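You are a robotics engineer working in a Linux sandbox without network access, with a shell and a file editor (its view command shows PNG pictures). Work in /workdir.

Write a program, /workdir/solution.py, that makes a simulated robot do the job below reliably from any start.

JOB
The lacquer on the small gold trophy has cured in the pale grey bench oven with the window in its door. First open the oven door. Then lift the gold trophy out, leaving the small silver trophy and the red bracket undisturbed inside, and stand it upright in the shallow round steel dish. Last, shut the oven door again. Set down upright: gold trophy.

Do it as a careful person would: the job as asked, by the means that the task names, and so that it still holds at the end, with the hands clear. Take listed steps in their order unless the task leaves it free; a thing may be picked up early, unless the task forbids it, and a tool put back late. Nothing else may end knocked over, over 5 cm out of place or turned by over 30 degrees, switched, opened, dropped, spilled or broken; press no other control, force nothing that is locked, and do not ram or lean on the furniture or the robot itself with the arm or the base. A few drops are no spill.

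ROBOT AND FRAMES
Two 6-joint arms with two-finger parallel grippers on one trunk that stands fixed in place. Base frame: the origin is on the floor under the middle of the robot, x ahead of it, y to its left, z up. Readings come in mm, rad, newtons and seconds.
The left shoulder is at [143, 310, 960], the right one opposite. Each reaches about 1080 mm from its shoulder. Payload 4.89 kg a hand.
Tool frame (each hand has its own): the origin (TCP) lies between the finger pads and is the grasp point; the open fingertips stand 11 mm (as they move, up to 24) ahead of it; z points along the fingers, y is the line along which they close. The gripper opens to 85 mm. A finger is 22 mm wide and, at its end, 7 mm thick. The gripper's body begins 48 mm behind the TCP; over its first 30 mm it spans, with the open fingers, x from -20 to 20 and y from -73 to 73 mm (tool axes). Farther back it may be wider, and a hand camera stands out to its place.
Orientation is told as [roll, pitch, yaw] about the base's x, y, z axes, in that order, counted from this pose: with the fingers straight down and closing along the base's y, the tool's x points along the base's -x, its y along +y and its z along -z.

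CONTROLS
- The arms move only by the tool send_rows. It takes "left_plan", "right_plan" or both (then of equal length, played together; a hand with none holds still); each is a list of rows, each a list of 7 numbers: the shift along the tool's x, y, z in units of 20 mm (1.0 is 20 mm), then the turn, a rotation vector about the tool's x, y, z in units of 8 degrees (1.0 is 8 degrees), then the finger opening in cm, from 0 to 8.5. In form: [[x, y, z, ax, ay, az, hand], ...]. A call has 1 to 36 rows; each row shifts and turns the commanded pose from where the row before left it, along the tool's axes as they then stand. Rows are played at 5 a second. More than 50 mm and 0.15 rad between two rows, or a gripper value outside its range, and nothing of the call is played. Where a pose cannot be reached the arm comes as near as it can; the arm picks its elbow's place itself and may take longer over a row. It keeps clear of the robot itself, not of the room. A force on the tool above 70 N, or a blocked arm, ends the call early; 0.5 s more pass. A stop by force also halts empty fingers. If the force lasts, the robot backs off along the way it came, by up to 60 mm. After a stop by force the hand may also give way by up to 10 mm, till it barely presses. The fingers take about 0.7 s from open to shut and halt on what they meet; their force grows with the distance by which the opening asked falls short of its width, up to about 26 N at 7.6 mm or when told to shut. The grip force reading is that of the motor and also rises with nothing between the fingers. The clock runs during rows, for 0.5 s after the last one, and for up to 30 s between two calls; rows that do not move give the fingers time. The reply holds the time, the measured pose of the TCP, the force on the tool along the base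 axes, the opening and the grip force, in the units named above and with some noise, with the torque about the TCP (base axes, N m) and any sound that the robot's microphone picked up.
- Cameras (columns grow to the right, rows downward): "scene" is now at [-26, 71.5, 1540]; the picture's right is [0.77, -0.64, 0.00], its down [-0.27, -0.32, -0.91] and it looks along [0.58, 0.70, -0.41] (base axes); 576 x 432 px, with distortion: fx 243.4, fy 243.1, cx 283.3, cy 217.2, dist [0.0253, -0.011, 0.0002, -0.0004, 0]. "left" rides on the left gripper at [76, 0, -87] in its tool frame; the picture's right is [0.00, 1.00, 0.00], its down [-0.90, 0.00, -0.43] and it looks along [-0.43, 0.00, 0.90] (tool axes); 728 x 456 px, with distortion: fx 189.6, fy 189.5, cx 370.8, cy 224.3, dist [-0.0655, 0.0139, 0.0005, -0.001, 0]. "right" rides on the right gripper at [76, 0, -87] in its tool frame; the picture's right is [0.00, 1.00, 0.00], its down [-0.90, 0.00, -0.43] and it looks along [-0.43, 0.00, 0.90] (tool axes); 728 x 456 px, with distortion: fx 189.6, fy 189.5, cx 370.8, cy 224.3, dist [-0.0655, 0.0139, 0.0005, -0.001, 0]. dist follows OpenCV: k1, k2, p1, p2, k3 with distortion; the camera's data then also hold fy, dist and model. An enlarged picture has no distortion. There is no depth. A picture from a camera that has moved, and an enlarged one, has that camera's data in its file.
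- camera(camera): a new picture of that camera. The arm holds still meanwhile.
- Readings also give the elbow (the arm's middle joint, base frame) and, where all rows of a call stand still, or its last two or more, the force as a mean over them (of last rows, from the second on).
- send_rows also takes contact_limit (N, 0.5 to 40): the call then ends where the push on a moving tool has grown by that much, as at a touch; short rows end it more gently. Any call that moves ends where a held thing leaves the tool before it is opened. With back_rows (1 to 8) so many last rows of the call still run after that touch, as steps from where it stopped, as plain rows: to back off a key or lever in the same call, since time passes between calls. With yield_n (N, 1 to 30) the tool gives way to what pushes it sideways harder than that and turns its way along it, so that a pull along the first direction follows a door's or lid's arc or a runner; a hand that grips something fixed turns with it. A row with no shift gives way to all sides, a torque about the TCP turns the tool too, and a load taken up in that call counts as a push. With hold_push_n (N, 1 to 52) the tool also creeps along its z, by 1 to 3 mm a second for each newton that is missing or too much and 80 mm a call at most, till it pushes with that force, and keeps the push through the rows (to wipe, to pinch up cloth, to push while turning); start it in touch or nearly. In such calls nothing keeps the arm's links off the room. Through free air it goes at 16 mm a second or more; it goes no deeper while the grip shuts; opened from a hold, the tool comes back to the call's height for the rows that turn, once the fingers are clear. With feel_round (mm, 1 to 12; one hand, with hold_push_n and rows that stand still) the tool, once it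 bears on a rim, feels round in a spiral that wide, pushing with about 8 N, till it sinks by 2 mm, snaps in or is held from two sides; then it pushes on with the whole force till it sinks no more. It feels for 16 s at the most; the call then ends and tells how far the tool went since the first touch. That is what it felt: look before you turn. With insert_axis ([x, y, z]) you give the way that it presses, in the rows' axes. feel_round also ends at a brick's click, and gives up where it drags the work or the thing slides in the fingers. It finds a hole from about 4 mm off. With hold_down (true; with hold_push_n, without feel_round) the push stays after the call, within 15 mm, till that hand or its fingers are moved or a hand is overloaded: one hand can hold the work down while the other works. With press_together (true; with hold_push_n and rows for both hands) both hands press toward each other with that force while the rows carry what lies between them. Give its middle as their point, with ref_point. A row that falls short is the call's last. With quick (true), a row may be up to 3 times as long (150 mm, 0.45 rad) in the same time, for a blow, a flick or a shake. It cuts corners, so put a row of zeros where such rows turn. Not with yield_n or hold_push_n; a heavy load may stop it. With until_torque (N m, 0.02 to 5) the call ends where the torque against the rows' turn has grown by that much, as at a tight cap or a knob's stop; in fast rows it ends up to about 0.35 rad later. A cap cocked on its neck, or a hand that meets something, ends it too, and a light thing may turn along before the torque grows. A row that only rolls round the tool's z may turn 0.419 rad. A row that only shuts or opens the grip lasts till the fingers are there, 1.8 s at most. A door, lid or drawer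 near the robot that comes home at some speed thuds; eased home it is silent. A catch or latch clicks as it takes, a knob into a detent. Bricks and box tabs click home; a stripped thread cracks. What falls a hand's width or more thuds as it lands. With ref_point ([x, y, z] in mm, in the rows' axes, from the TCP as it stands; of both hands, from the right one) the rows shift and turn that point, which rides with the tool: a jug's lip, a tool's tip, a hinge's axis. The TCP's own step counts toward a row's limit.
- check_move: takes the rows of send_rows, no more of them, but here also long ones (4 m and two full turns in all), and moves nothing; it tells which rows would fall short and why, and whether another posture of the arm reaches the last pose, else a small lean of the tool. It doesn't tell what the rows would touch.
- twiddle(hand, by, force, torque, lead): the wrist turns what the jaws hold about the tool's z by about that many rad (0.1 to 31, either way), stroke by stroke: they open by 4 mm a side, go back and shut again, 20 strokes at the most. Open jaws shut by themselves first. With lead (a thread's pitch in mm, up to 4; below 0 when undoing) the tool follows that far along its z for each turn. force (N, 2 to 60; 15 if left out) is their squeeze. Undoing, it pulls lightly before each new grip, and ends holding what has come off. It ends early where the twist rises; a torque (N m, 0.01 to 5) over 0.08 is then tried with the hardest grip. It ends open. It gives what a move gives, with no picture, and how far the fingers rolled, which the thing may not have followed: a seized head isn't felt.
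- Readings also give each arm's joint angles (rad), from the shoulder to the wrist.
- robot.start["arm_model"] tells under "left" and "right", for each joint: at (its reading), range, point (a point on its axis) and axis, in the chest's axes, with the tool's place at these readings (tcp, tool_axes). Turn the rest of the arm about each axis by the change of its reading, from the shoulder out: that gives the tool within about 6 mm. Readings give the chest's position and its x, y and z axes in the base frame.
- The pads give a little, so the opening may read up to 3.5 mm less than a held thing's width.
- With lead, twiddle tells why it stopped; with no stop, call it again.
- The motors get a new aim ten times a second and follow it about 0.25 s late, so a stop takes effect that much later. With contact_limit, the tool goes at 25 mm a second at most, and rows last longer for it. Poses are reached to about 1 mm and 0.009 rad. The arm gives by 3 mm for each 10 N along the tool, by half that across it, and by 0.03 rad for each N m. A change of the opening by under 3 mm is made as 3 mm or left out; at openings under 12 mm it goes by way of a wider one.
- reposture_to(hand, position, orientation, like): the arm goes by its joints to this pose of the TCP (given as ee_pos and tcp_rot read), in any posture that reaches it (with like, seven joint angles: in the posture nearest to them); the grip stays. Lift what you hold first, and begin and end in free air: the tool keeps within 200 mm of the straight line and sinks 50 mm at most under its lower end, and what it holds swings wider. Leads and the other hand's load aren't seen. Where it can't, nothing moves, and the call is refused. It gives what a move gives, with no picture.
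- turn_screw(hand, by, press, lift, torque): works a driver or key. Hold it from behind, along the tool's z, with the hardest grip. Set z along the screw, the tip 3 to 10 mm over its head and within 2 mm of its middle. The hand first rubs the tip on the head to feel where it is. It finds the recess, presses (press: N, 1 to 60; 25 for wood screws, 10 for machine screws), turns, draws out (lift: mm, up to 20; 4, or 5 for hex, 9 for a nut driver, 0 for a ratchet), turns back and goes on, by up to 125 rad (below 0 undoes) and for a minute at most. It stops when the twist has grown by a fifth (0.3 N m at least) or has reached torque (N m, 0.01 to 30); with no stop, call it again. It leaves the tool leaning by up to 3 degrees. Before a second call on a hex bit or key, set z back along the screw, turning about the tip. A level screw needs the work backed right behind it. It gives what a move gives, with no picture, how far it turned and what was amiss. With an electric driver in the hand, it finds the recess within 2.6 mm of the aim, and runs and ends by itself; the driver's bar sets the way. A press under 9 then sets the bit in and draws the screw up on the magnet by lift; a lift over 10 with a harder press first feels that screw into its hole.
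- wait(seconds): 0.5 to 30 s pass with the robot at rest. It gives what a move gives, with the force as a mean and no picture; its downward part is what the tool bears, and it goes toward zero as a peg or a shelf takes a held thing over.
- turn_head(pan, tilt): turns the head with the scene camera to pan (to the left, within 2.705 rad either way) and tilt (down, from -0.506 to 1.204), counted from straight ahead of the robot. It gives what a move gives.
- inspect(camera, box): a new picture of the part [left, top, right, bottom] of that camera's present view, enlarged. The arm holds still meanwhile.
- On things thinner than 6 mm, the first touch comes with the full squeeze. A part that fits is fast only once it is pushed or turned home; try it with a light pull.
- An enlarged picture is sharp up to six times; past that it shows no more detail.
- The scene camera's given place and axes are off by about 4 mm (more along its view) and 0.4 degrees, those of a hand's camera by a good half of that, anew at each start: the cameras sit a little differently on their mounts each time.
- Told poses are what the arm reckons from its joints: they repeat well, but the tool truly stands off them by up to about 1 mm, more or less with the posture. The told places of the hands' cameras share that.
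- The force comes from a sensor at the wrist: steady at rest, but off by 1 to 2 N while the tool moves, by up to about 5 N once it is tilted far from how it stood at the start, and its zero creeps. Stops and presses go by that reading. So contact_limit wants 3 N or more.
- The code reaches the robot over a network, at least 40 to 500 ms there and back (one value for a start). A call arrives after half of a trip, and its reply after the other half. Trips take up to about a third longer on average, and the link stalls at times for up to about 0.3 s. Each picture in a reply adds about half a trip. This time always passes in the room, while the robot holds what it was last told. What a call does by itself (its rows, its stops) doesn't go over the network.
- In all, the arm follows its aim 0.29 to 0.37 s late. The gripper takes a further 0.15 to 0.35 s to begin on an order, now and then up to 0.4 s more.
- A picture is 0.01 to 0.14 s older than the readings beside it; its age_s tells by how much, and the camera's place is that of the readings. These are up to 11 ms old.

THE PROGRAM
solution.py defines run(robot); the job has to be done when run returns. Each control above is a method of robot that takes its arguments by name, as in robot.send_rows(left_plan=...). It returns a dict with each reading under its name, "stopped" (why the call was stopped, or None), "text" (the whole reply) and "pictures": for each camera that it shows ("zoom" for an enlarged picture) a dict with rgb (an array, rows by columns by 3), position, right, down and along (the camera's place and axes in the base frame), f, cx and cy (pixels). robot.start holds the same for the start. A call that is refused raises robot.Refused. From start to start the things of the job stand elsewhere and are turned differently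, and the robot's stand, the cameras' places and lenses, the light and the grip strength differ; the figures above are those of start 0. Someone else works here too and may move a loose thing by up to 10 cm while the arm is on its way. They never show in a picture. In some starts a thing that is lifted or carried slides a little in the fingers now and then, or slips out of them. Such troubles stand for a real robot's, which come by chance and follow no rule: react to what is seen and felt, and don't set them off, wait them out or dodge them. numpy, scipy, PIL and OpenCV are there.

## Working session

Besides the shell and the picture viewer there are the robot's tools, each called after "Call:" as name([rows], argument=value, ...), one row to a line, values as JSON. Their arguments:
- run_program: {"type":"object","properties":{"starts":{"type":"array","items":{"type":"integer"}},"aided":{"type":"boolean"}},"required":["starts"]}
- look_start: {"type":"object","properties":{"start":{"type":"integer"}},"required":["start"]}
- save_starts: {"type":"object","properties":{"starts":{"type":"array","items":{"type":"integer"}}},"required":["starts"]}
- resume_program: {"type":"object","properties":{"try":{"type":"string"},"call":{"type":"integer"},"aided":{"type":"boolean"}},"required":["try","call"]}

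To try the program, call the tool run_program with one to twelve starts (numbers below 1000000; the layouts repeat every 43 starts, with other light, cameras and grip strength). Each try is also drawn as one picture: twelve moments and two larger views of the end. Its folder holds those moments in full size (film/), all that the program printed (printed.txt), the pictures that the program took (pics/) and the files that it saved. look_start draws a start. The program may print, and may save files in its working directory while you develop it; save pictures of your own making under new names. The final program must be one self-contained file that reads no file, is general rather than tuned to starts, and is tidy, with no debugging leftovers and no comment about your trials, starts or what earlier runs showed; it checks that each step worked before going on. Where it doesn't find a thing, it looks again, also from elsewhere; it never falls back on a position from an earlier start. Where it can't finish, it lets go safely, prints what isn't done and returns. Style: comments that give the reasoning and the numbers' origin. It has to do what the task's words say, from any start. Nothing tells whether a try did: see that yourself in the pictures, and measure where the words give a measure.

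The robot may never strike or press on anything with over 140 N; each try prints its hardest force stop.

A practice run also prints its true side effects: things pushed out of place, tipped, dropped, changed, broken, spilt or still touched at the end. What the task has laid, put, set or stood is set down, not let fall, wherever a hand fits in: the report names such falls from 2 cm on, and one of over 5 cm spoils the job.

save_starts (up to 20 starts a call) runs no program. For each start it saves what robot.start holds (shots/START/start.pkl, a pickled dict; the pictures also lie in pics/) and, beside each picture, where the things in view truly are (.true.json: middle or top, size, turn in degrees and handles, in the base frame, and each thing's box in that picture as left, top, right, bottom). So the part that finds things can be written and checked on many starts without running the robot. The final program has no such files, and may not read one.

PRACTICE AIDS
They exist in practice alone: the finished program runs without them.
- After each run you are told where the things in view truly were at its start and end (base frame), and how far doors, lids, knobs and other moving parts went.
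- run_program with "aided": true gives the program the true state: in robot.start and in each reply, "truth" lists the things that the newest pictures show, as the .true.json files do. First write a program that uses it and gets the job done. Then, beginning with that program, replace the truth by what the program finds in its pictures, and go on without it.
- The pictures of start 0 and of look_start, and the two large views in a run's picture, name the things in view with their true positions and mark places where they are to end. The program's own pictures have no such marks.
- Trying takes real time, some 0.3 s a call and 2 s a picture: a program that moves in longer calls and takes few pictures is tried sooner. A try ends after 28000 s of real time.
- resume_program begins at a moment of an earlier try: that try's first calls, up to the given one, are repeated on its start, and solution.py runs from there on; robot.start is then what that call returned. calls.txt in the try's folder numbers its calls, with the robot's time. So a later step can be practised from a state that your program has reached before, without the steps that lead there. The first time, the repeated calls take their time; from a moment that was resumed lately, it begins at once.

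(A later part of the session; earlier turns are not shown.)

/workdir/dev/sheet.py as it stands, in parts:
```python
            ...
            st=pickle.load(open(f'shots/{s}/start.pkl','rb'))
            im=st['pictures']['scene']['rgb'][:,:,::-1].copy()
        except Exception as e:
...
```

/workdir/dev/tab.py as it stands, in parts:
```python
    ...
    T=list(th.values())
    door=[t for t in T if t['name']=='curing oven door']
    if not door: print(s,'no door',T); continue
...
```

View /workdir/dev/sheet0.png

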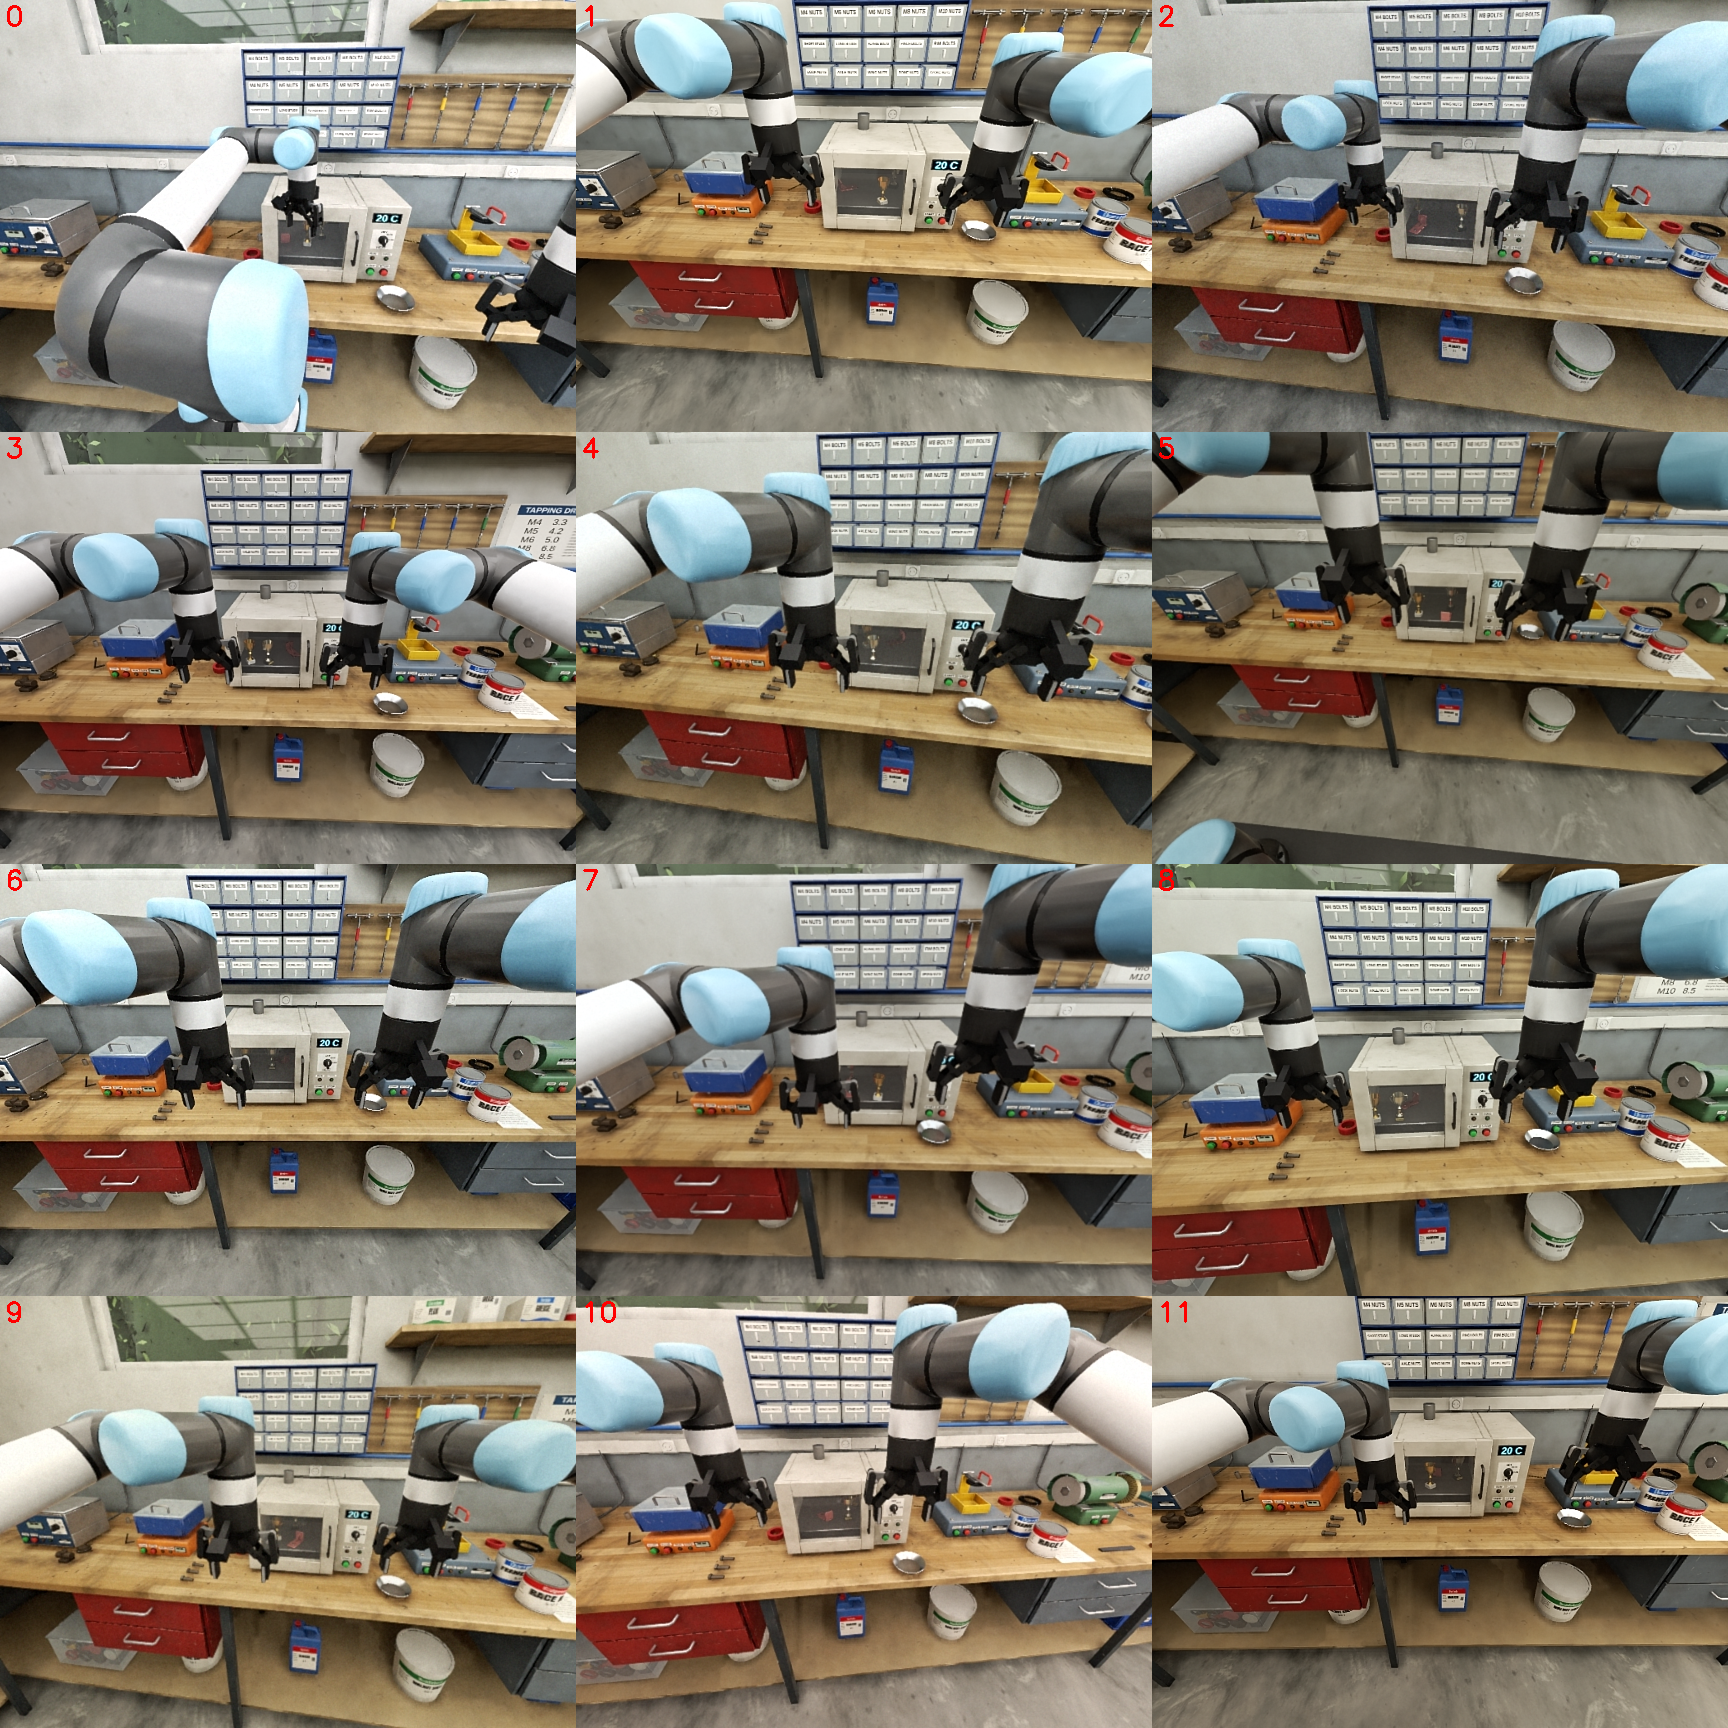

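View /workdir/dev/sheet1.png

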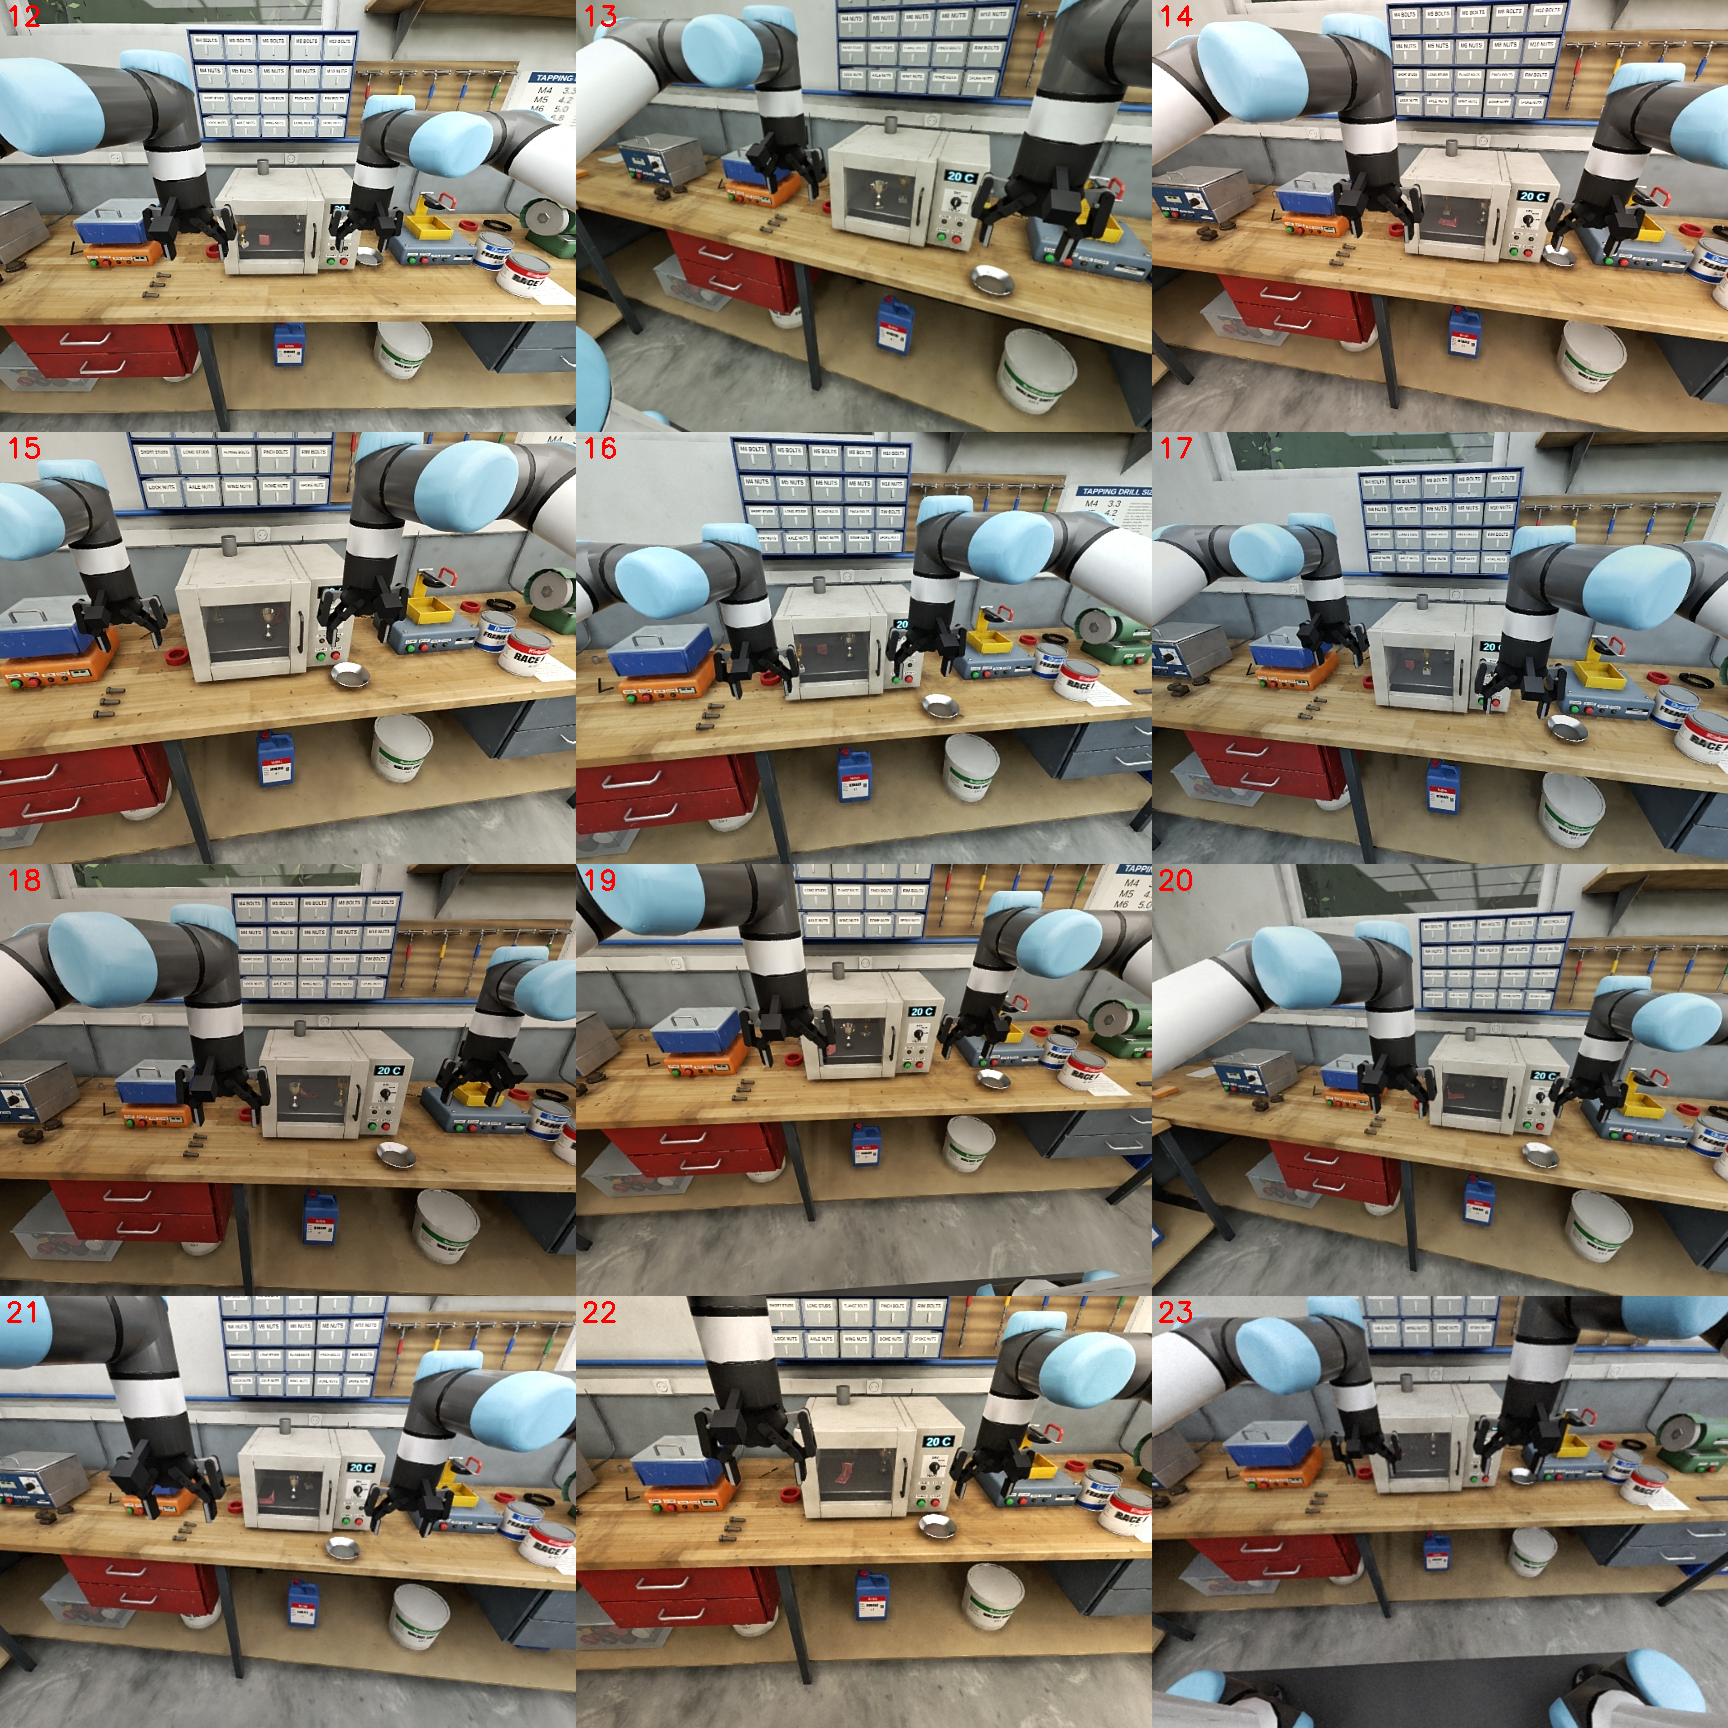

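View /workdir/dev/sheet2.png

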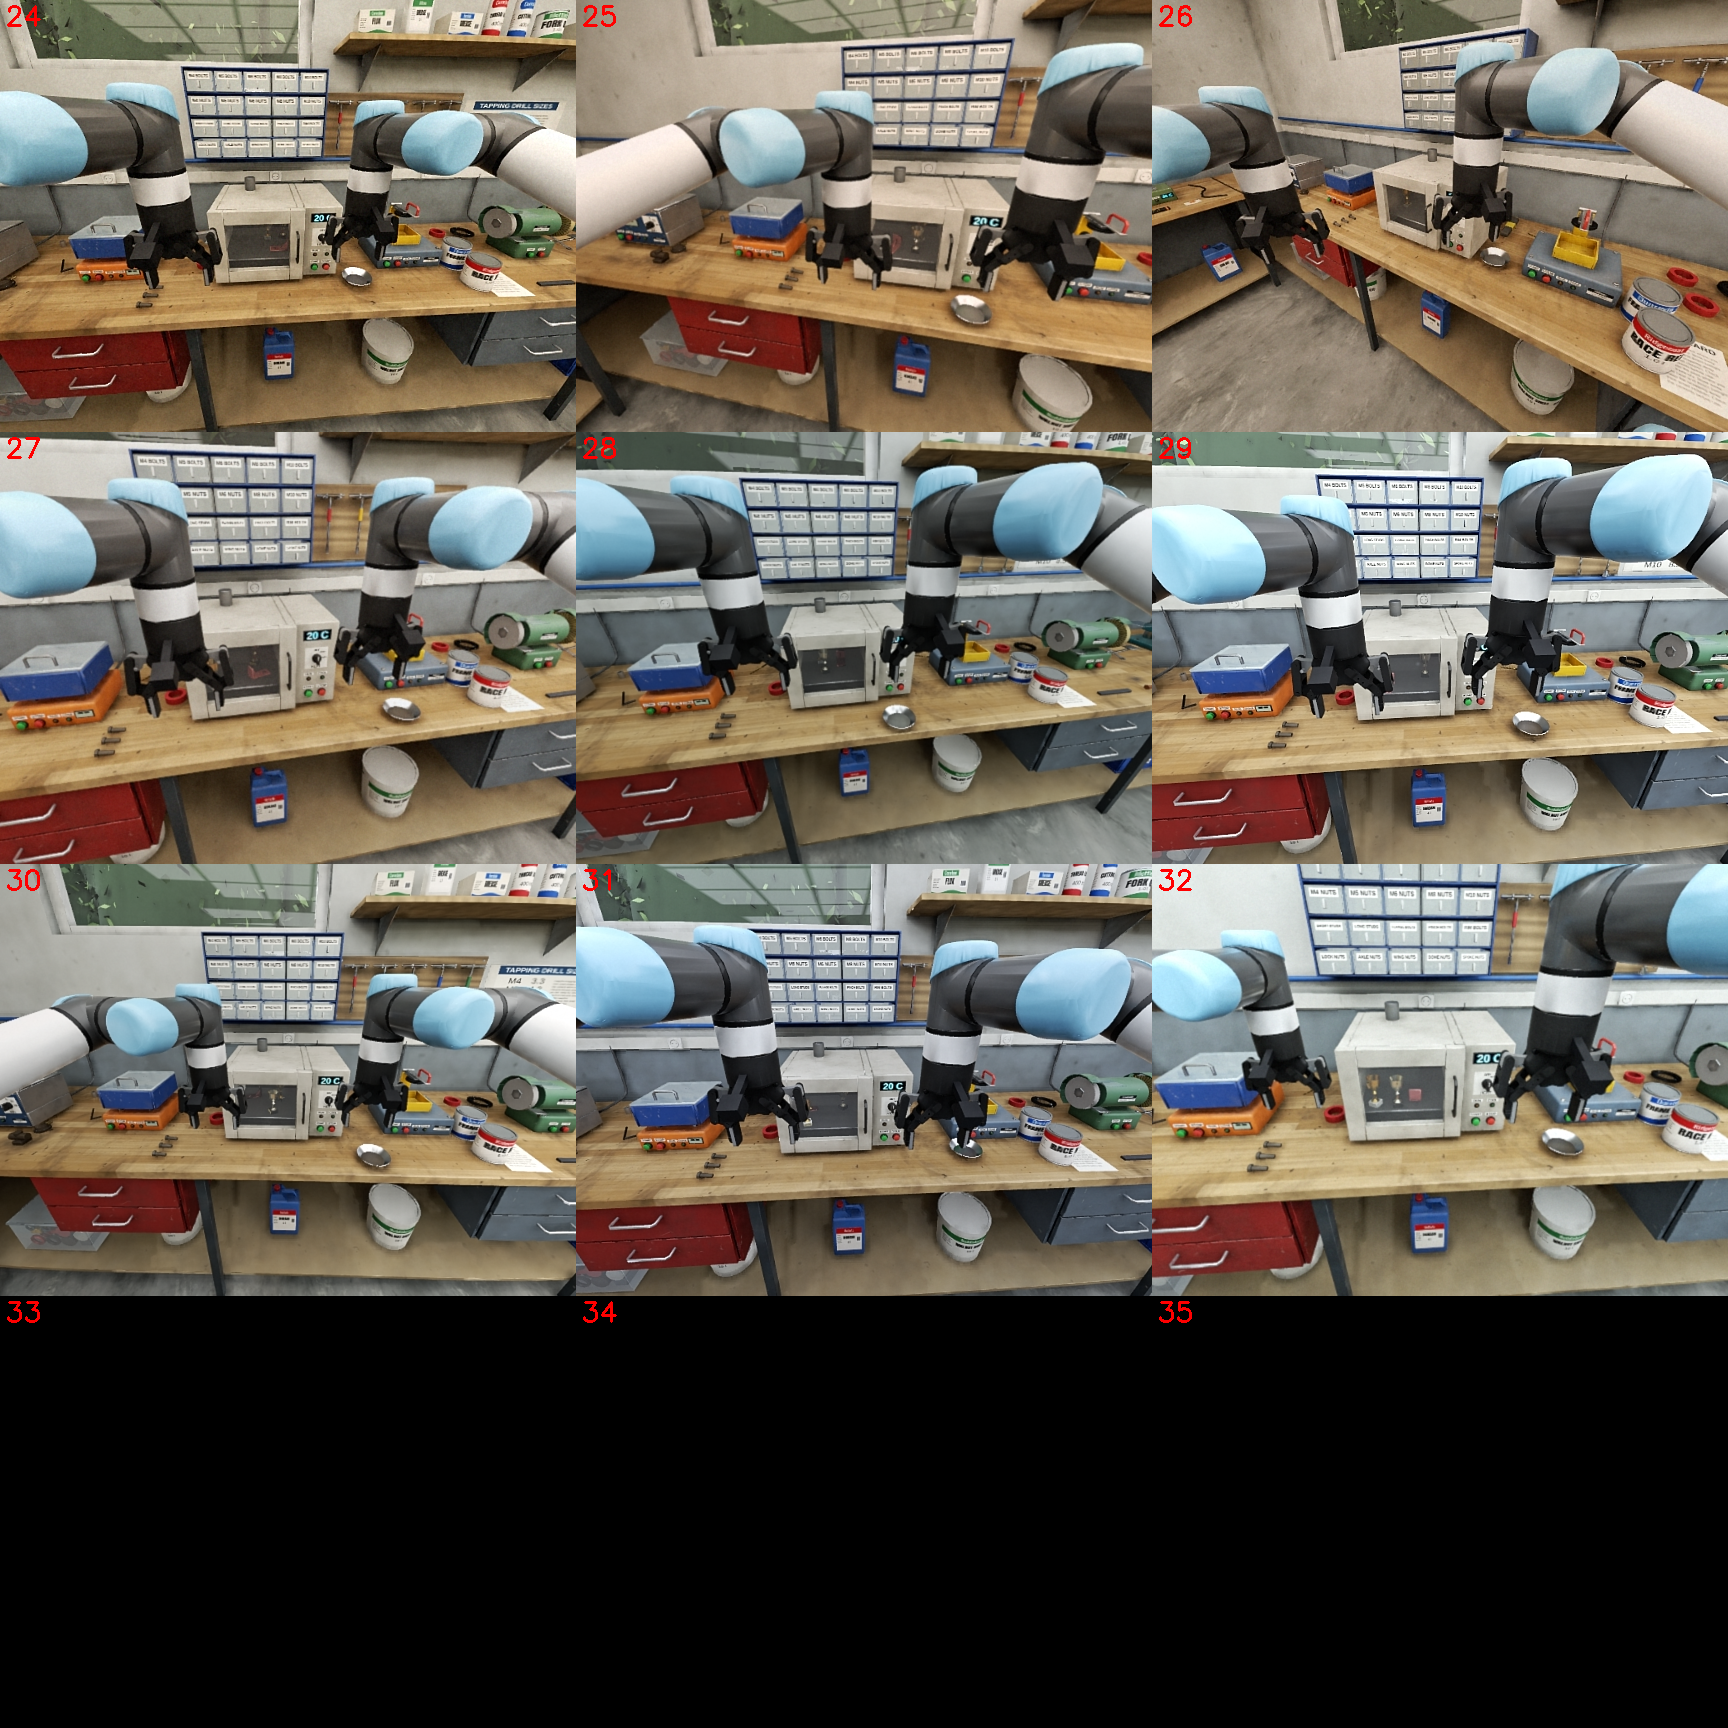

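```bash
cd /workdir; cat > dev/kin.py <<'E'
import numpy as np
from scipy.spatial.transform import Rotation as Rot

DOWN = np.diag([-1.0, 1.0, -1.0])
def rot(axis, a):
    return Rot.from_rotvec(np.asarray(axis, float) * a).as_matrix()
def rz(a): return rot([0,0,1],a)
def ry(a): return rot([0,1,0],a)
def rx(a): return rot([1,0,0],a)
def rpy_to_R(r): return Rot.from_euler('xyz', r).as_matrix() @ DOWN
def R_to_rpy(R):
    import warnings
    with warnings.catch_warnings():
        warnings.simplefilter('ignore')
        return Rot.from_matrix(R @ DOWN).as_euler('xyz')

class Arm0:
    """generic product of exponentials"""
    def __init__(s, m, chest):
        idx=[0,1,3,4,5,6]
        s.at=np.array(m['at'])[idx]; s.pt=np.array(m['point'])[idx]+chest; s.ax=np.array(m['axis'])[idx]
        s.ax/=np.linalg.norm(s.ax,axis=1)[:,None]
        s.tcp=np.array(m['tcp'])+chest; s.R=np.array(m['tool_axes']).T
    def fk(s,q):
        R=np.eye(3); t=np.zeros(3); pts=[]; axs=[]
        for i in range(6):
            pts.append(R@s.pt[i]+t); axs.append(R@s.ax[i])
            Ri=rot(s.ax[i],q[i]-s.at[i])
            t=R@(s.pt[i]-Ri@s.pt[i])+t; R=R@Ri
        return R@s.tcp+t, R@s.R, np.array(pts), np.array(axs)
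E
cat > dev/t1.py <<'E'
import pickle,sys; sys.path.insert(0,'dev')
from kin import *
np.set_printoptions(precision=3,suppress=True)
for s in [0,1,26]:
    st=pickle.load(open(f'shots/{s}/start.pkl','rb'))
    for h in ['left','right']:
        a=Arm0(st['arm_model'][h],np.array([0,0,960.]))
        p,R,pts,axs=a.fk(np.zeros(6))
        print(s,h,p,'\n',R,'\n',np.hstack([pts,axs]))
E
python3 dev/t1.py
```

```text
0 left [ 159.861   44.058 1777.057] 
 [[-1.  0.  0.]
 [-0. -0. -1.]
 [-0. -1.  0.]] 
 [[  60.     420.     960.       0.       0.      -1.   ]
 [  59.99   282.04   960.      -0.       1.       0.   ]
 [  59.95   413.027 1384.985   -0.       1.      -0.   ]
 [  59.881  413.014 1776.997    0.      -1.       0.   ]
 [  59.894  286.054 1776.997    1.       0.       0.   ]
 [ 159.878  186.058 1777.07    -0.       1.      -0.   ]]
0 right [ 159.921  -43.936 1777.023] 
 [[-1. -0. -0.]
 [-0. -0.  1.]
 [-0.  1.  0.]] 
 [[  60.    -420.     960.       0.       0.       1.   ]
 [  59.995 -282.066  960.      -0.       1.       0.   ]
 [  59.978 -412.998 1385.043   -0.       1.      -0.   ]
 [  59.913 -412.957 1776.993    0.      -1.      -0.   ]
 [  59.965 -286.021 1776.993   -1.      -0.      -0.   ]
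 [ 159.913 -185.936 1777.034   -0.       1.       0.   ]]
1 left [ 160.028   43.985 1776.857] 
 [[-1. -0. -0.]
 [ 0. -0. -1.]
 [ 0. -1.  0.]] 
 [[  60.     420.     960.       0.       0.      -1.   ]
 [  59.977  281.992  960.       0.       1.       0.   ]
 [  60.061  412.984 1384.956    0.       1.      -0.   ]
 [  60.072  413.02  1776.969   -0.      -1.      -0.   ]
 [  60.008  285.95  1776.969    1.      -0.      -0.   ]
 [ 160.016  185.985 1776.878    0.       1.      -0.   ]]
1 right [ 160.235  -43.979 1776.9  ] 
 [[-1. -0.  0.]
 [ 0.  0.  1.]
 [-0.  1. -0.]] 
 [[  60.    -420.     960.       0.       0.       1.   ]
 [  60.057 -281.973  960.       0.       1.       0.   ]
 [  60.054 -412.962 1384.991    0.       1.       0.   ]
 [  60.098 -413.001 1776.898   -0.      -1.       0.   ]
 [  60.174 -286.009 1776.898   -1.       0.       0.   ]
 [ 160.16  -186.079 1776.959    0.       1.      -0.   ]]
26 left [ 159.952   43.91  1776.935] 
 [[-1. -0. -0.]
 [ 0.  0. -1.]
 [ 0. -1. -0.]] 
 [[  60.     420.     960.       0.       0.      -1.   ]
 [  59.974  281.958  960.       0.       1.       0.   ]
 [  59.968  413.029 1385.004    0.       1.      -0.   ]
 [  59.958  413.012 1777.003   -0.      -1.      -0.   ]
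 [  60.024  285.981 1777.003    1.      -0.      -0.   ]
 [ 159.969  186.01  1776.914    0.       1.       0.   ]]
26 right [ 160.118  -44.01  1776.884] 
 [[-1.  0.  0.]
 [ 0. -0.  1.]
 [ 0.  1.  0.]] 
 [[  60.    -420.     960.       0.       0.       1.   ]
 [  59.976 -281.967  960.       0.       1.       0.   ]
 [  60.036 -412.965 1384.967    0.       1.       0.   ]
 [  60.051 -412.999 1776.903   -0.      -1.       0.   ]
 [  60.134 -286.035 1776.903   -1.       0.       0.   ]
 [ 160.11  -186.11  1776.891    0.       1.       0.   ]]
```

```bash
cd /workdir; cat > dev/lib0.py <<'E'
import numpy as np, pickle, warnings
from scipy.spatial.transform import Rotation as Rot
np.set_printoptions(precision=3,suppress=True,linewidth=160)
DOWN = np.diag([-1.0, 1.0, -1.0])
Z=np.array([0,0,1.])
def rot(axis, a):
    return Rot.from_rotvec(np.asarray(axis, float) * a).as_matrix()
def rz(a): return rot([0,0,1],a)
def ry(a): return rot([0,1,0],a)
def rx(a): return rot([1,0,0],a)
def rpy_to_R(r): return Rot.from_euler('xyz', r).as_matrix() @ DOWN
def R_to_rpy(R):
    with warnings.catch_warnings():
        warnings.simplefilter('ignore')
        return Rot.from_matrix(R @ DOWN).as_euler('xyz')
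SIDE={'left':1,'right':-1}
LIM=np.array([[-2.96706, 2.96706], [-1.65806, 1.95477], [0.03491, 2.86234], [-1.15192, 4.76475], [-2.96706, 2.96706], [-3.05433, 3.05433]])
def fk(hand,q):
    s=SIDE[hand]; phi=-s*q[0]
    er=np.array([np.cos(phi),np.sin(phi),0]); et=np.array([-np.sin(phi),np.cos(phi),0])
    b=np.array([60,420*s,960.])
    el=b-s*7*et+425*(np.sin(q[1])*er+np.cos(q[1])*Z)
    w1=el+392*(np.sin(q[1]+q[2])*er+np.cos(q[1]+q[2])*Z)
    w2=w1-s*127*et
    th=q[1]+q[2]-q[3]; a5=np.cos(th)*er-np.sin(th)*Z
    w3=w2+100*a5
    zt=-s*et*np.cos(q[4])-np.cross(a5,et)*np.sin(q[4])
    xt=rot(-s*zt,q[5])@(-a5)
    return w3+242*zt, np.c_[xt,np.cross(zt,xt),zt], dict(b=b,el=el,w1=w1,w2=w2,w3=w3,et=et,a5=a5)
def ik(hand,p,R,flip):
    s=SIDE[hand]; b=np.array([60,420*s,960.]); zt=R[:,2]
    w3=np.array(p)-242*zt-b
    r=np.hypot(w3[0],w3[1])
    if r<134: return None
    phi=np.arctan2(w3[1],w3[0])+s*np.arcsin(134/r)
    er=np.array([np.cos(phi),np.sin(phi),0]); et=np.array([-np.sin(phi),np.cos(phi),0])
    q5=flip*np.arccos(np.clip(-s*zt@et,-1,1))
    a5=np.cross(zt,et)/np.sin(q5)
    th=np.arctan2(-a5[2],a5@er)
    w=w3-100*a5; x,z=w@er,w[2]
    c=(x*x+z*z-425**2-392**2)/(2*425*392)
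    if abs(c)>1: return None
    q3=np.arccos(c); q1=np.arctan2(x,z)-np.arctan2(392*np.sin(q3),425+392*c)
    q4=(q1+q3-th+1.3)%(2*np.pi)-1.3
    q6=np.arctan2(np.cross(-a5,R[:,0])@(-s*zt),-a5@R[:,0])
    return np.array([-s*phi,q1,q3,q4,q5,q6])
def aim(yaw,pitch,roll=0):
    """tool pointing along yaw, pitched down by pitch, camera on top"""
    z=np.array([np.cos(yaw)*np.cos(pitch),np.sin(yaw)*np.cos(pitch),-np.sin(pitch)])
    x=np.array([np.cos(yaw)*np.sin(pitch),np.sin(yaw)*np.sin(pitch),np.cos(pitch)])
    return np.c_[x,np.cross(z,x),z]@rz(roll)
def q7(q): return [float(v) for v in (q[0],q[1],0,q[2],q[3],q[4],q[5])]
def q6(q): return np.array(q)[[0,1,3,4,5,6]]
class Bot:
    def __init__(s,robot):
        s.r=robot; s.last=robot.start; s.grip={h:min(8.5,robot.start[h+'_gripper_width']/10) for h in SIDE}
    def pose(s,h): return np.array(s.last[h+'_ee_pos']), rpy_to_R(s.last[h+'_tcp_rot'])
    def q(s,h): return q6(s.last[h+'_joint angles'])
    def rows(s,h,way,grip=None,step=25,astep=0.1,hold=0):
        if grip is not None: s.grip[h]=grip
        p,R=s.pose(h); rows=[]
        for p1,R1 in way:
            p1=np.array(p1,float)
            rv=Rot.from_matrix(R.T@R1).as_rotvec()
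            n=max(1,int(np.ceil(max(np.linalg.norm(p1-p)/step,np.linalg.norm(rv)/astep))))
            d=(p1-p)/n
            for i in range(n):
                rows.append([*(R.T@d/20),*(np.degrees(rv/n)/8),s.grip[h]])
                R=R@Rot.from_rotvec(rv/n).as_matrix()
            p=p1
        rows+= [[0]*6+[s.grip[h]]]*hold
        return [[float(v) for v in r] for r in rows]
    def move(s,h,way,grip=None,step=25,astep=0.1,hold=0,**kw):
        rows=s.rows(h,way,grip,step,astep,hold)
        for i in range(0,len(rows),36):
            s.last=s.r.send_rows(**{h+'_plan':rows[i:i+36]},**kw)
            if s.last['stopped']: break
        p,R=s.pose(h)
        print(h,'at',p,'err',p-way[-1][0],'ang',round(Rot.from_matrix(R.T@way[-1][1]).magnitude(),3),'F',s.last[h+'_force'],'w',s.last[h+'_gripper_width'],'stop',s.last['stopped'],'q',s.q(h),'t',s.last['clock'])
        return s.last
    def repost(s,h,p,R,flip):
        q=ik(h,p,R,flip); print('ik',q)
        s.last=s.r.reposture_to(hand=h,position=[float(v) for v in p],orientation=[float(v) for v in R_to_rpy(R)],like=q7(q))
        print(s.last['text'])
E
cat > dev/t1.py <<'E'
import pickle,sys; sys.path.insert(0,'dev')
from lib0 import *
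for s in [0,1,26]:
    st=pickle.load(open(f'shots/{s}/start.pkl','rb'))
    for h in ['left','right']:
        q=q6(st[h+'_joint angles'])
        p,R,d=fk(h,q)
        print(p-st[h+'_ee_pos'],Rot.from_matrix(R.T@rpy_to_R(st[h+'_tcp_rot'])).magnitude(),ik(h,p,R,1)-q)
for h in SIDE:
    q=ik(h,[550,SIDE[h]*100,1100],aim(0,0),-1); print(q, fk(h,q))
E
python3 dev/t1.py
cat > dev/x1.py <<'E'
def run(robot):
    B=Bot(robot)
    print(robot.start['truth'])
    door=[t for t in robot.start['truth'] if t['name']=='curing oven door'][0]
    piv=np.array(door['pivot'],float)
    B.repost('left',piv+[-300,150,300],aim(-0.4,0.1),-1)
    B.repost('right',piv+[-300,-600,300],aim(0.4,0.1),-1)
    robot.turn_head(pan=0.0,tilt=0.5)
    robot.camera(camera='scene')
    robot.inspect(camera='scene',box=[200,130,400,280])
    robot.inspect(camera='scene',box=[60,130,260,280])
    robot.inspect(camera='scene',box=[340,130,540,280])
    B.move('right',[(piv+[-220,-300,200],aim(0,0))])
    robot.camera(camera='right')
    r=robot.inspect(camera='right',box=[200,0,540,220])
    print(r['text'])
    print({k:(v if k!='rgb' else v.shape) for k,v in r['pictures']['zoom'].items()})
E
cat dev/lib0.py dev/x1.py > solution.py
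```

```text
[ 0.031  0.015 -0.723] 0.002010343940884116 [ 0. -0.  0.  0.  0.  0.]
[ 0.208 -0.348  0.392] 0.0014502353879366466 [ 0. -0.  0.  0.  0. -0.]
[ 0.119  0.219 -0.413] 0.00020367320510333275 [-0. -0. -0.  0.  0.  0.]
[ 0.213  0.07  -0.554] 0.0022277600628420693 [-0.  0. -0. -0.  0. -0.]
[ 0.386  0.111 -0.422] 0.000661727341565338 [ 0. -0.  0.  0.  0.  0.]
[ 0.329 -0.313 -0.259] 0.00020367320510333278 [ 0. -0.  0.  0.  0.  0.]
[ 0.574  0.084  1.974  0.487 -2.145  0.   ] (array([ 550.,  100., 1100.]), array([[-0., -0.,  1.],
       [ 0., -1., -0.],
       [ 1.,  0.,  0.]]), {'b': array([ 60., 420., 960.]), 'el': array([  86.12 ,  394.769, 1383.503]), 'w1': array([ 376.975,  206.637, 1200.   ]), 'w2': array([ 308.,  100., 1200.]), 'w3': array([ 308.,  100., 1100.]), 'et': array([0.543, 0.84 , 0.   ]), 'a5': array([ 0., -0., -1.])})
[ 0.574  0.084  1.974  0.487 -2.145  0.   ] (array([ 550., -100., 1100.]), array([[-0.,  0.,  1.],
       [-0., -1.,  0.],
       [ 1., -0.,  0.]]), {'b': array([  60., -420.,  960.]), 'el': array([  86.12 , -394.769, 1383.503]), 'w1': array([ 376.975, -206.637, 1200.   ]), 'w2': array([ 308., -100., 1200.]), 'w3': array([ 308., -100., 1100.]), 'et': array([-0.543,  0.84 ,  0.   ]), 'a5': array([ 0.,  0., -1.])})
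```

Call:
run_program(starts=[1], aided=true)

```text
start 1: the program ran to its end; ended at 14 s after 10 calls; force stops 0; side effects: none; picture: runs/004_start1/film.png
truly, at the start (base frame, mm): curing oven door middle [815.0, 30.0, 1074.0], turned to 0.0 degrees (shut 0.0, open 110.0); trophy middle [884.0, -20.0, 1048.0], turned -155.0 degrees; steel parts dish middle [823.0, -395.0, 913.0], turned 85.0 degrees; trophy middle [1021.0, -70.0, 1048.0], turned 153.0 degrees; powdered bracket middle [999.0, 130.0, 1018.0], turned -60.0 degrees; curing oven heat dial middle [818.0, -225.0, 1100.0], turned to 0.0 degrees (shut 0.0, open 90.0)
truly, at the end (base frame, mm): curing oven door middle [815.0, 30.0, 1074.0], turned to 0.0 degrees (shut 0.0, open 110.0); trophy middle [884.0, -20.0, 1048.0], turned -155.0 degrees; steel parts dish middle [823.0, -395.0, 913.0], turned 85.0 degrees; trophy middle [1021.0, -70.0, 1048.0], turned 153.0 degrees; powdered bracket middle [999.0, 130.0, 1018.0], turned -60.0 degrees; curing oven heat dial middle [818.0, -225.0, 1100.0], turned to 0.0 degrees (shut 0.0, open 90.0); curing oven start button middle [821.0, -200.0, 960.0], slid to -0.0 (shut 0.0, open 5.0); curing oven stop button middle [821.0, -250.0, 960.0], slid to -0.0 (shut 0.0, open 5.0); tarnished bolt middle [710.0, 449.0, 910.0], turned -90.0 degrees; tarnished bolt middle [760.0, 449.0, 910.0], turned -90.0 degrees; tarnished bolt middle [810.0, 449.0, 910.0], turned -90.0 degrees
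truly, parts that move: curing oven door turns from 0 (shut) to 110 (open) degrees: 0 at the start, 0 to 0 on the way, 0 at the end; curing oven heat dial turns from 0 (shut) to 90 (open) degrees: 0 at the start, 0 to 0 on the way, 0 at the end; curing oven stop button slides from 0 (shut) to 5 (open) mm: -0 at the start, -0 to -0 on the way, -0 at the end; curing oven start button slides from 0 (shut) to 5 (open) mm: -0 at the start, -0 to -0 on the way, -0 at the end
ntre': [1021.0, -70.0, 1048.0], 'size': [43.0, 43.0, 104.0], 'yaw': 153.0, 'tilt': 0, 'foot_top_z': [996.0, 1100.0]}, {'name': 'powdered bracket', 'centre': [999.0, 130.0, 1018.0], 'size': [80.0, 40.0, 45.0], 'yaw': -60.0, 'tilt': 0, 'foot_top_z': [996.0, 1041.0]}, {'name': 'curing oven heat dial', 'centre': [818.0, -225.0, 1100.0], 'handles': [[811.0, -225.0, 1100.0]], 'moves': 'turns', 'axis': [1.0, 0.0, 0.0], 'pivot': [830.0, -225.0, 1100.0], 'now': 0.0, 'shut_open': [0.0, 90.0]}]
ik [-0.793 -0.453  2.079 -0.211 -0.39  -0.247]
clock: 3.2
left_ee_pos: [502.6, 360.3, 1199.8]
left_tcp_rot: [0.009, 1.47, 2.745]
left_force: [0.0, 0.5, 1.9]
left_ft_torque: [0.06, 0.26, -0.13]
left_gripper_width: 85.3
left_gripper_force: 0.0
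left_joint angles: [-0.799, -0.45, 0.0, 2.077, -0.216, -0.38, -0.255]
left_elbow: [-64.2, 283.1, 1343.0]
right_ee_pos: [435.5, -187.7, 1233.4]
right_tcp_rot: [0.0, -0.002, 0.0]
right_force: [-0.3, -0.2, 0.4]
right_ft_torque: [0.0, -0.04, 0.0]
right_gripper_width: 85.3
right_gripper_force: 0.2
right_joint angles: [0.246, -0.141, 0.0, 1.47, 1.33, 1.571, 0.244]
right_elbow: [0.1, -427.8, 1381.0]
chest position: [-0.2, -0.1, 960.0]
chest axes: [[1.0, 0.0, 0.0001], [0.0, 1.0, 0.0001], [-0.0001, -0.0001, 1.0]]
head pan, tilt: [0.066, 0.597]
ik [-0.902 -0.407  2.061 -0.278 -0.286 -0.348]
clock: 6.3
left_ee_pos: [503.5, 359.8, 1200.3]
left_tcp_rot: [0.005, 1.47, 2.749]
left_force: [0.3, 0.5, 1.5]
left_ft_torque: [0.03, 0.23, -0.13]
left_gripper_width: 85.3
left_gripper_force: 0.0
left_joint angles: [-0.791, -0.454, 0.0, 2.079, -0.211, -0.394, -0.244]
left_elbow: [-66.0, 283.0, 1341.9]
right_ee_pos: [503.1, -389.8, 1199.4]
right_tcp_rot: [-0.04, 1.469, -2.782]
right_force: [-4.4, 2.3, 2.4]
right_ft_torque: [-0.28, 0.32, -0.61]
right_gripper_width: 85.3
right_gripper_force: 0.1
right_joint angles: [-0.901, -0.405, 0.0, 2.061, -0.278, -0.286, -0.346]
right_elbow: [-39.0, -284.0, 1350.1]
chest position: [-0.1, -0.1, 960.0]
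chest axes: [[1.0, 0.0, 0.0], [0.0, 1.0, 0.0001], [0.0, -0.0001, 1.0]]
head pan, tilt: [0.066, 0.597]
right at [ 583.3  -89.6 1099.8] err [ 0.3  0.4 -0.2] ang 0.004 F [-4.5, 1.8, 0.1] w 85.3 stop None q [ 0.553  0.154  1.897  0.483 -2.126 -0.002] t 12.9
1.89 times; it has an f, cx and cy of its own
{'position': array([ 496.5,  -89. , 1175.4]), 'right': array([-0., -1.,  0.]), 'down': array([-0.428, -0.   , -0.903]), 'along': array([ 0.903, -0.001, -0.428]), 'f': 358.4, 'cx': 363.8, 'cy': 461.4, 'age_s': 0.033, 'rgb': (453, 728, 3)}
```

```bash
cd /workdir; ls -R runs/004_start1; cat runs/004_start1/calls.txt | cut -c1-200
```

```text
runs/004_start1:
calls.txt
film
film.png
pics
printed.txt
solution.py

runs/004_start1/film:
00_0s.png
01_0s.png
02_6s.png
03_6s.png
04_6s.png
05_8s.png
06_8s.png
07_13s.png
08_13s.png
09_13s.png
10_14s.png
11_14s.png

runs/004_start1/pics:
000_left.json
000_left.png
000_right.json
000_right.png
000_scene.json
000_scene.png
005_scene.json
005_scene.png
006_zoom.json
006_zoom.png
007_zoom.json
007_zoom.png
008_zoom.json
008_zoom.png
010_right.json
010_right.png
012_zoom.json
012_zoom.png
1 3.2 s reposture_to
2 6.3 s reposture_to
3 7.7 s turn_head
4 7.9 s camera
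5 8.3 s inspect
6 8.7 s inspect
7 9.1 s inspect
8 12.9 s send_rows
9 13.2 s camera
10 13.6 s inspect
```

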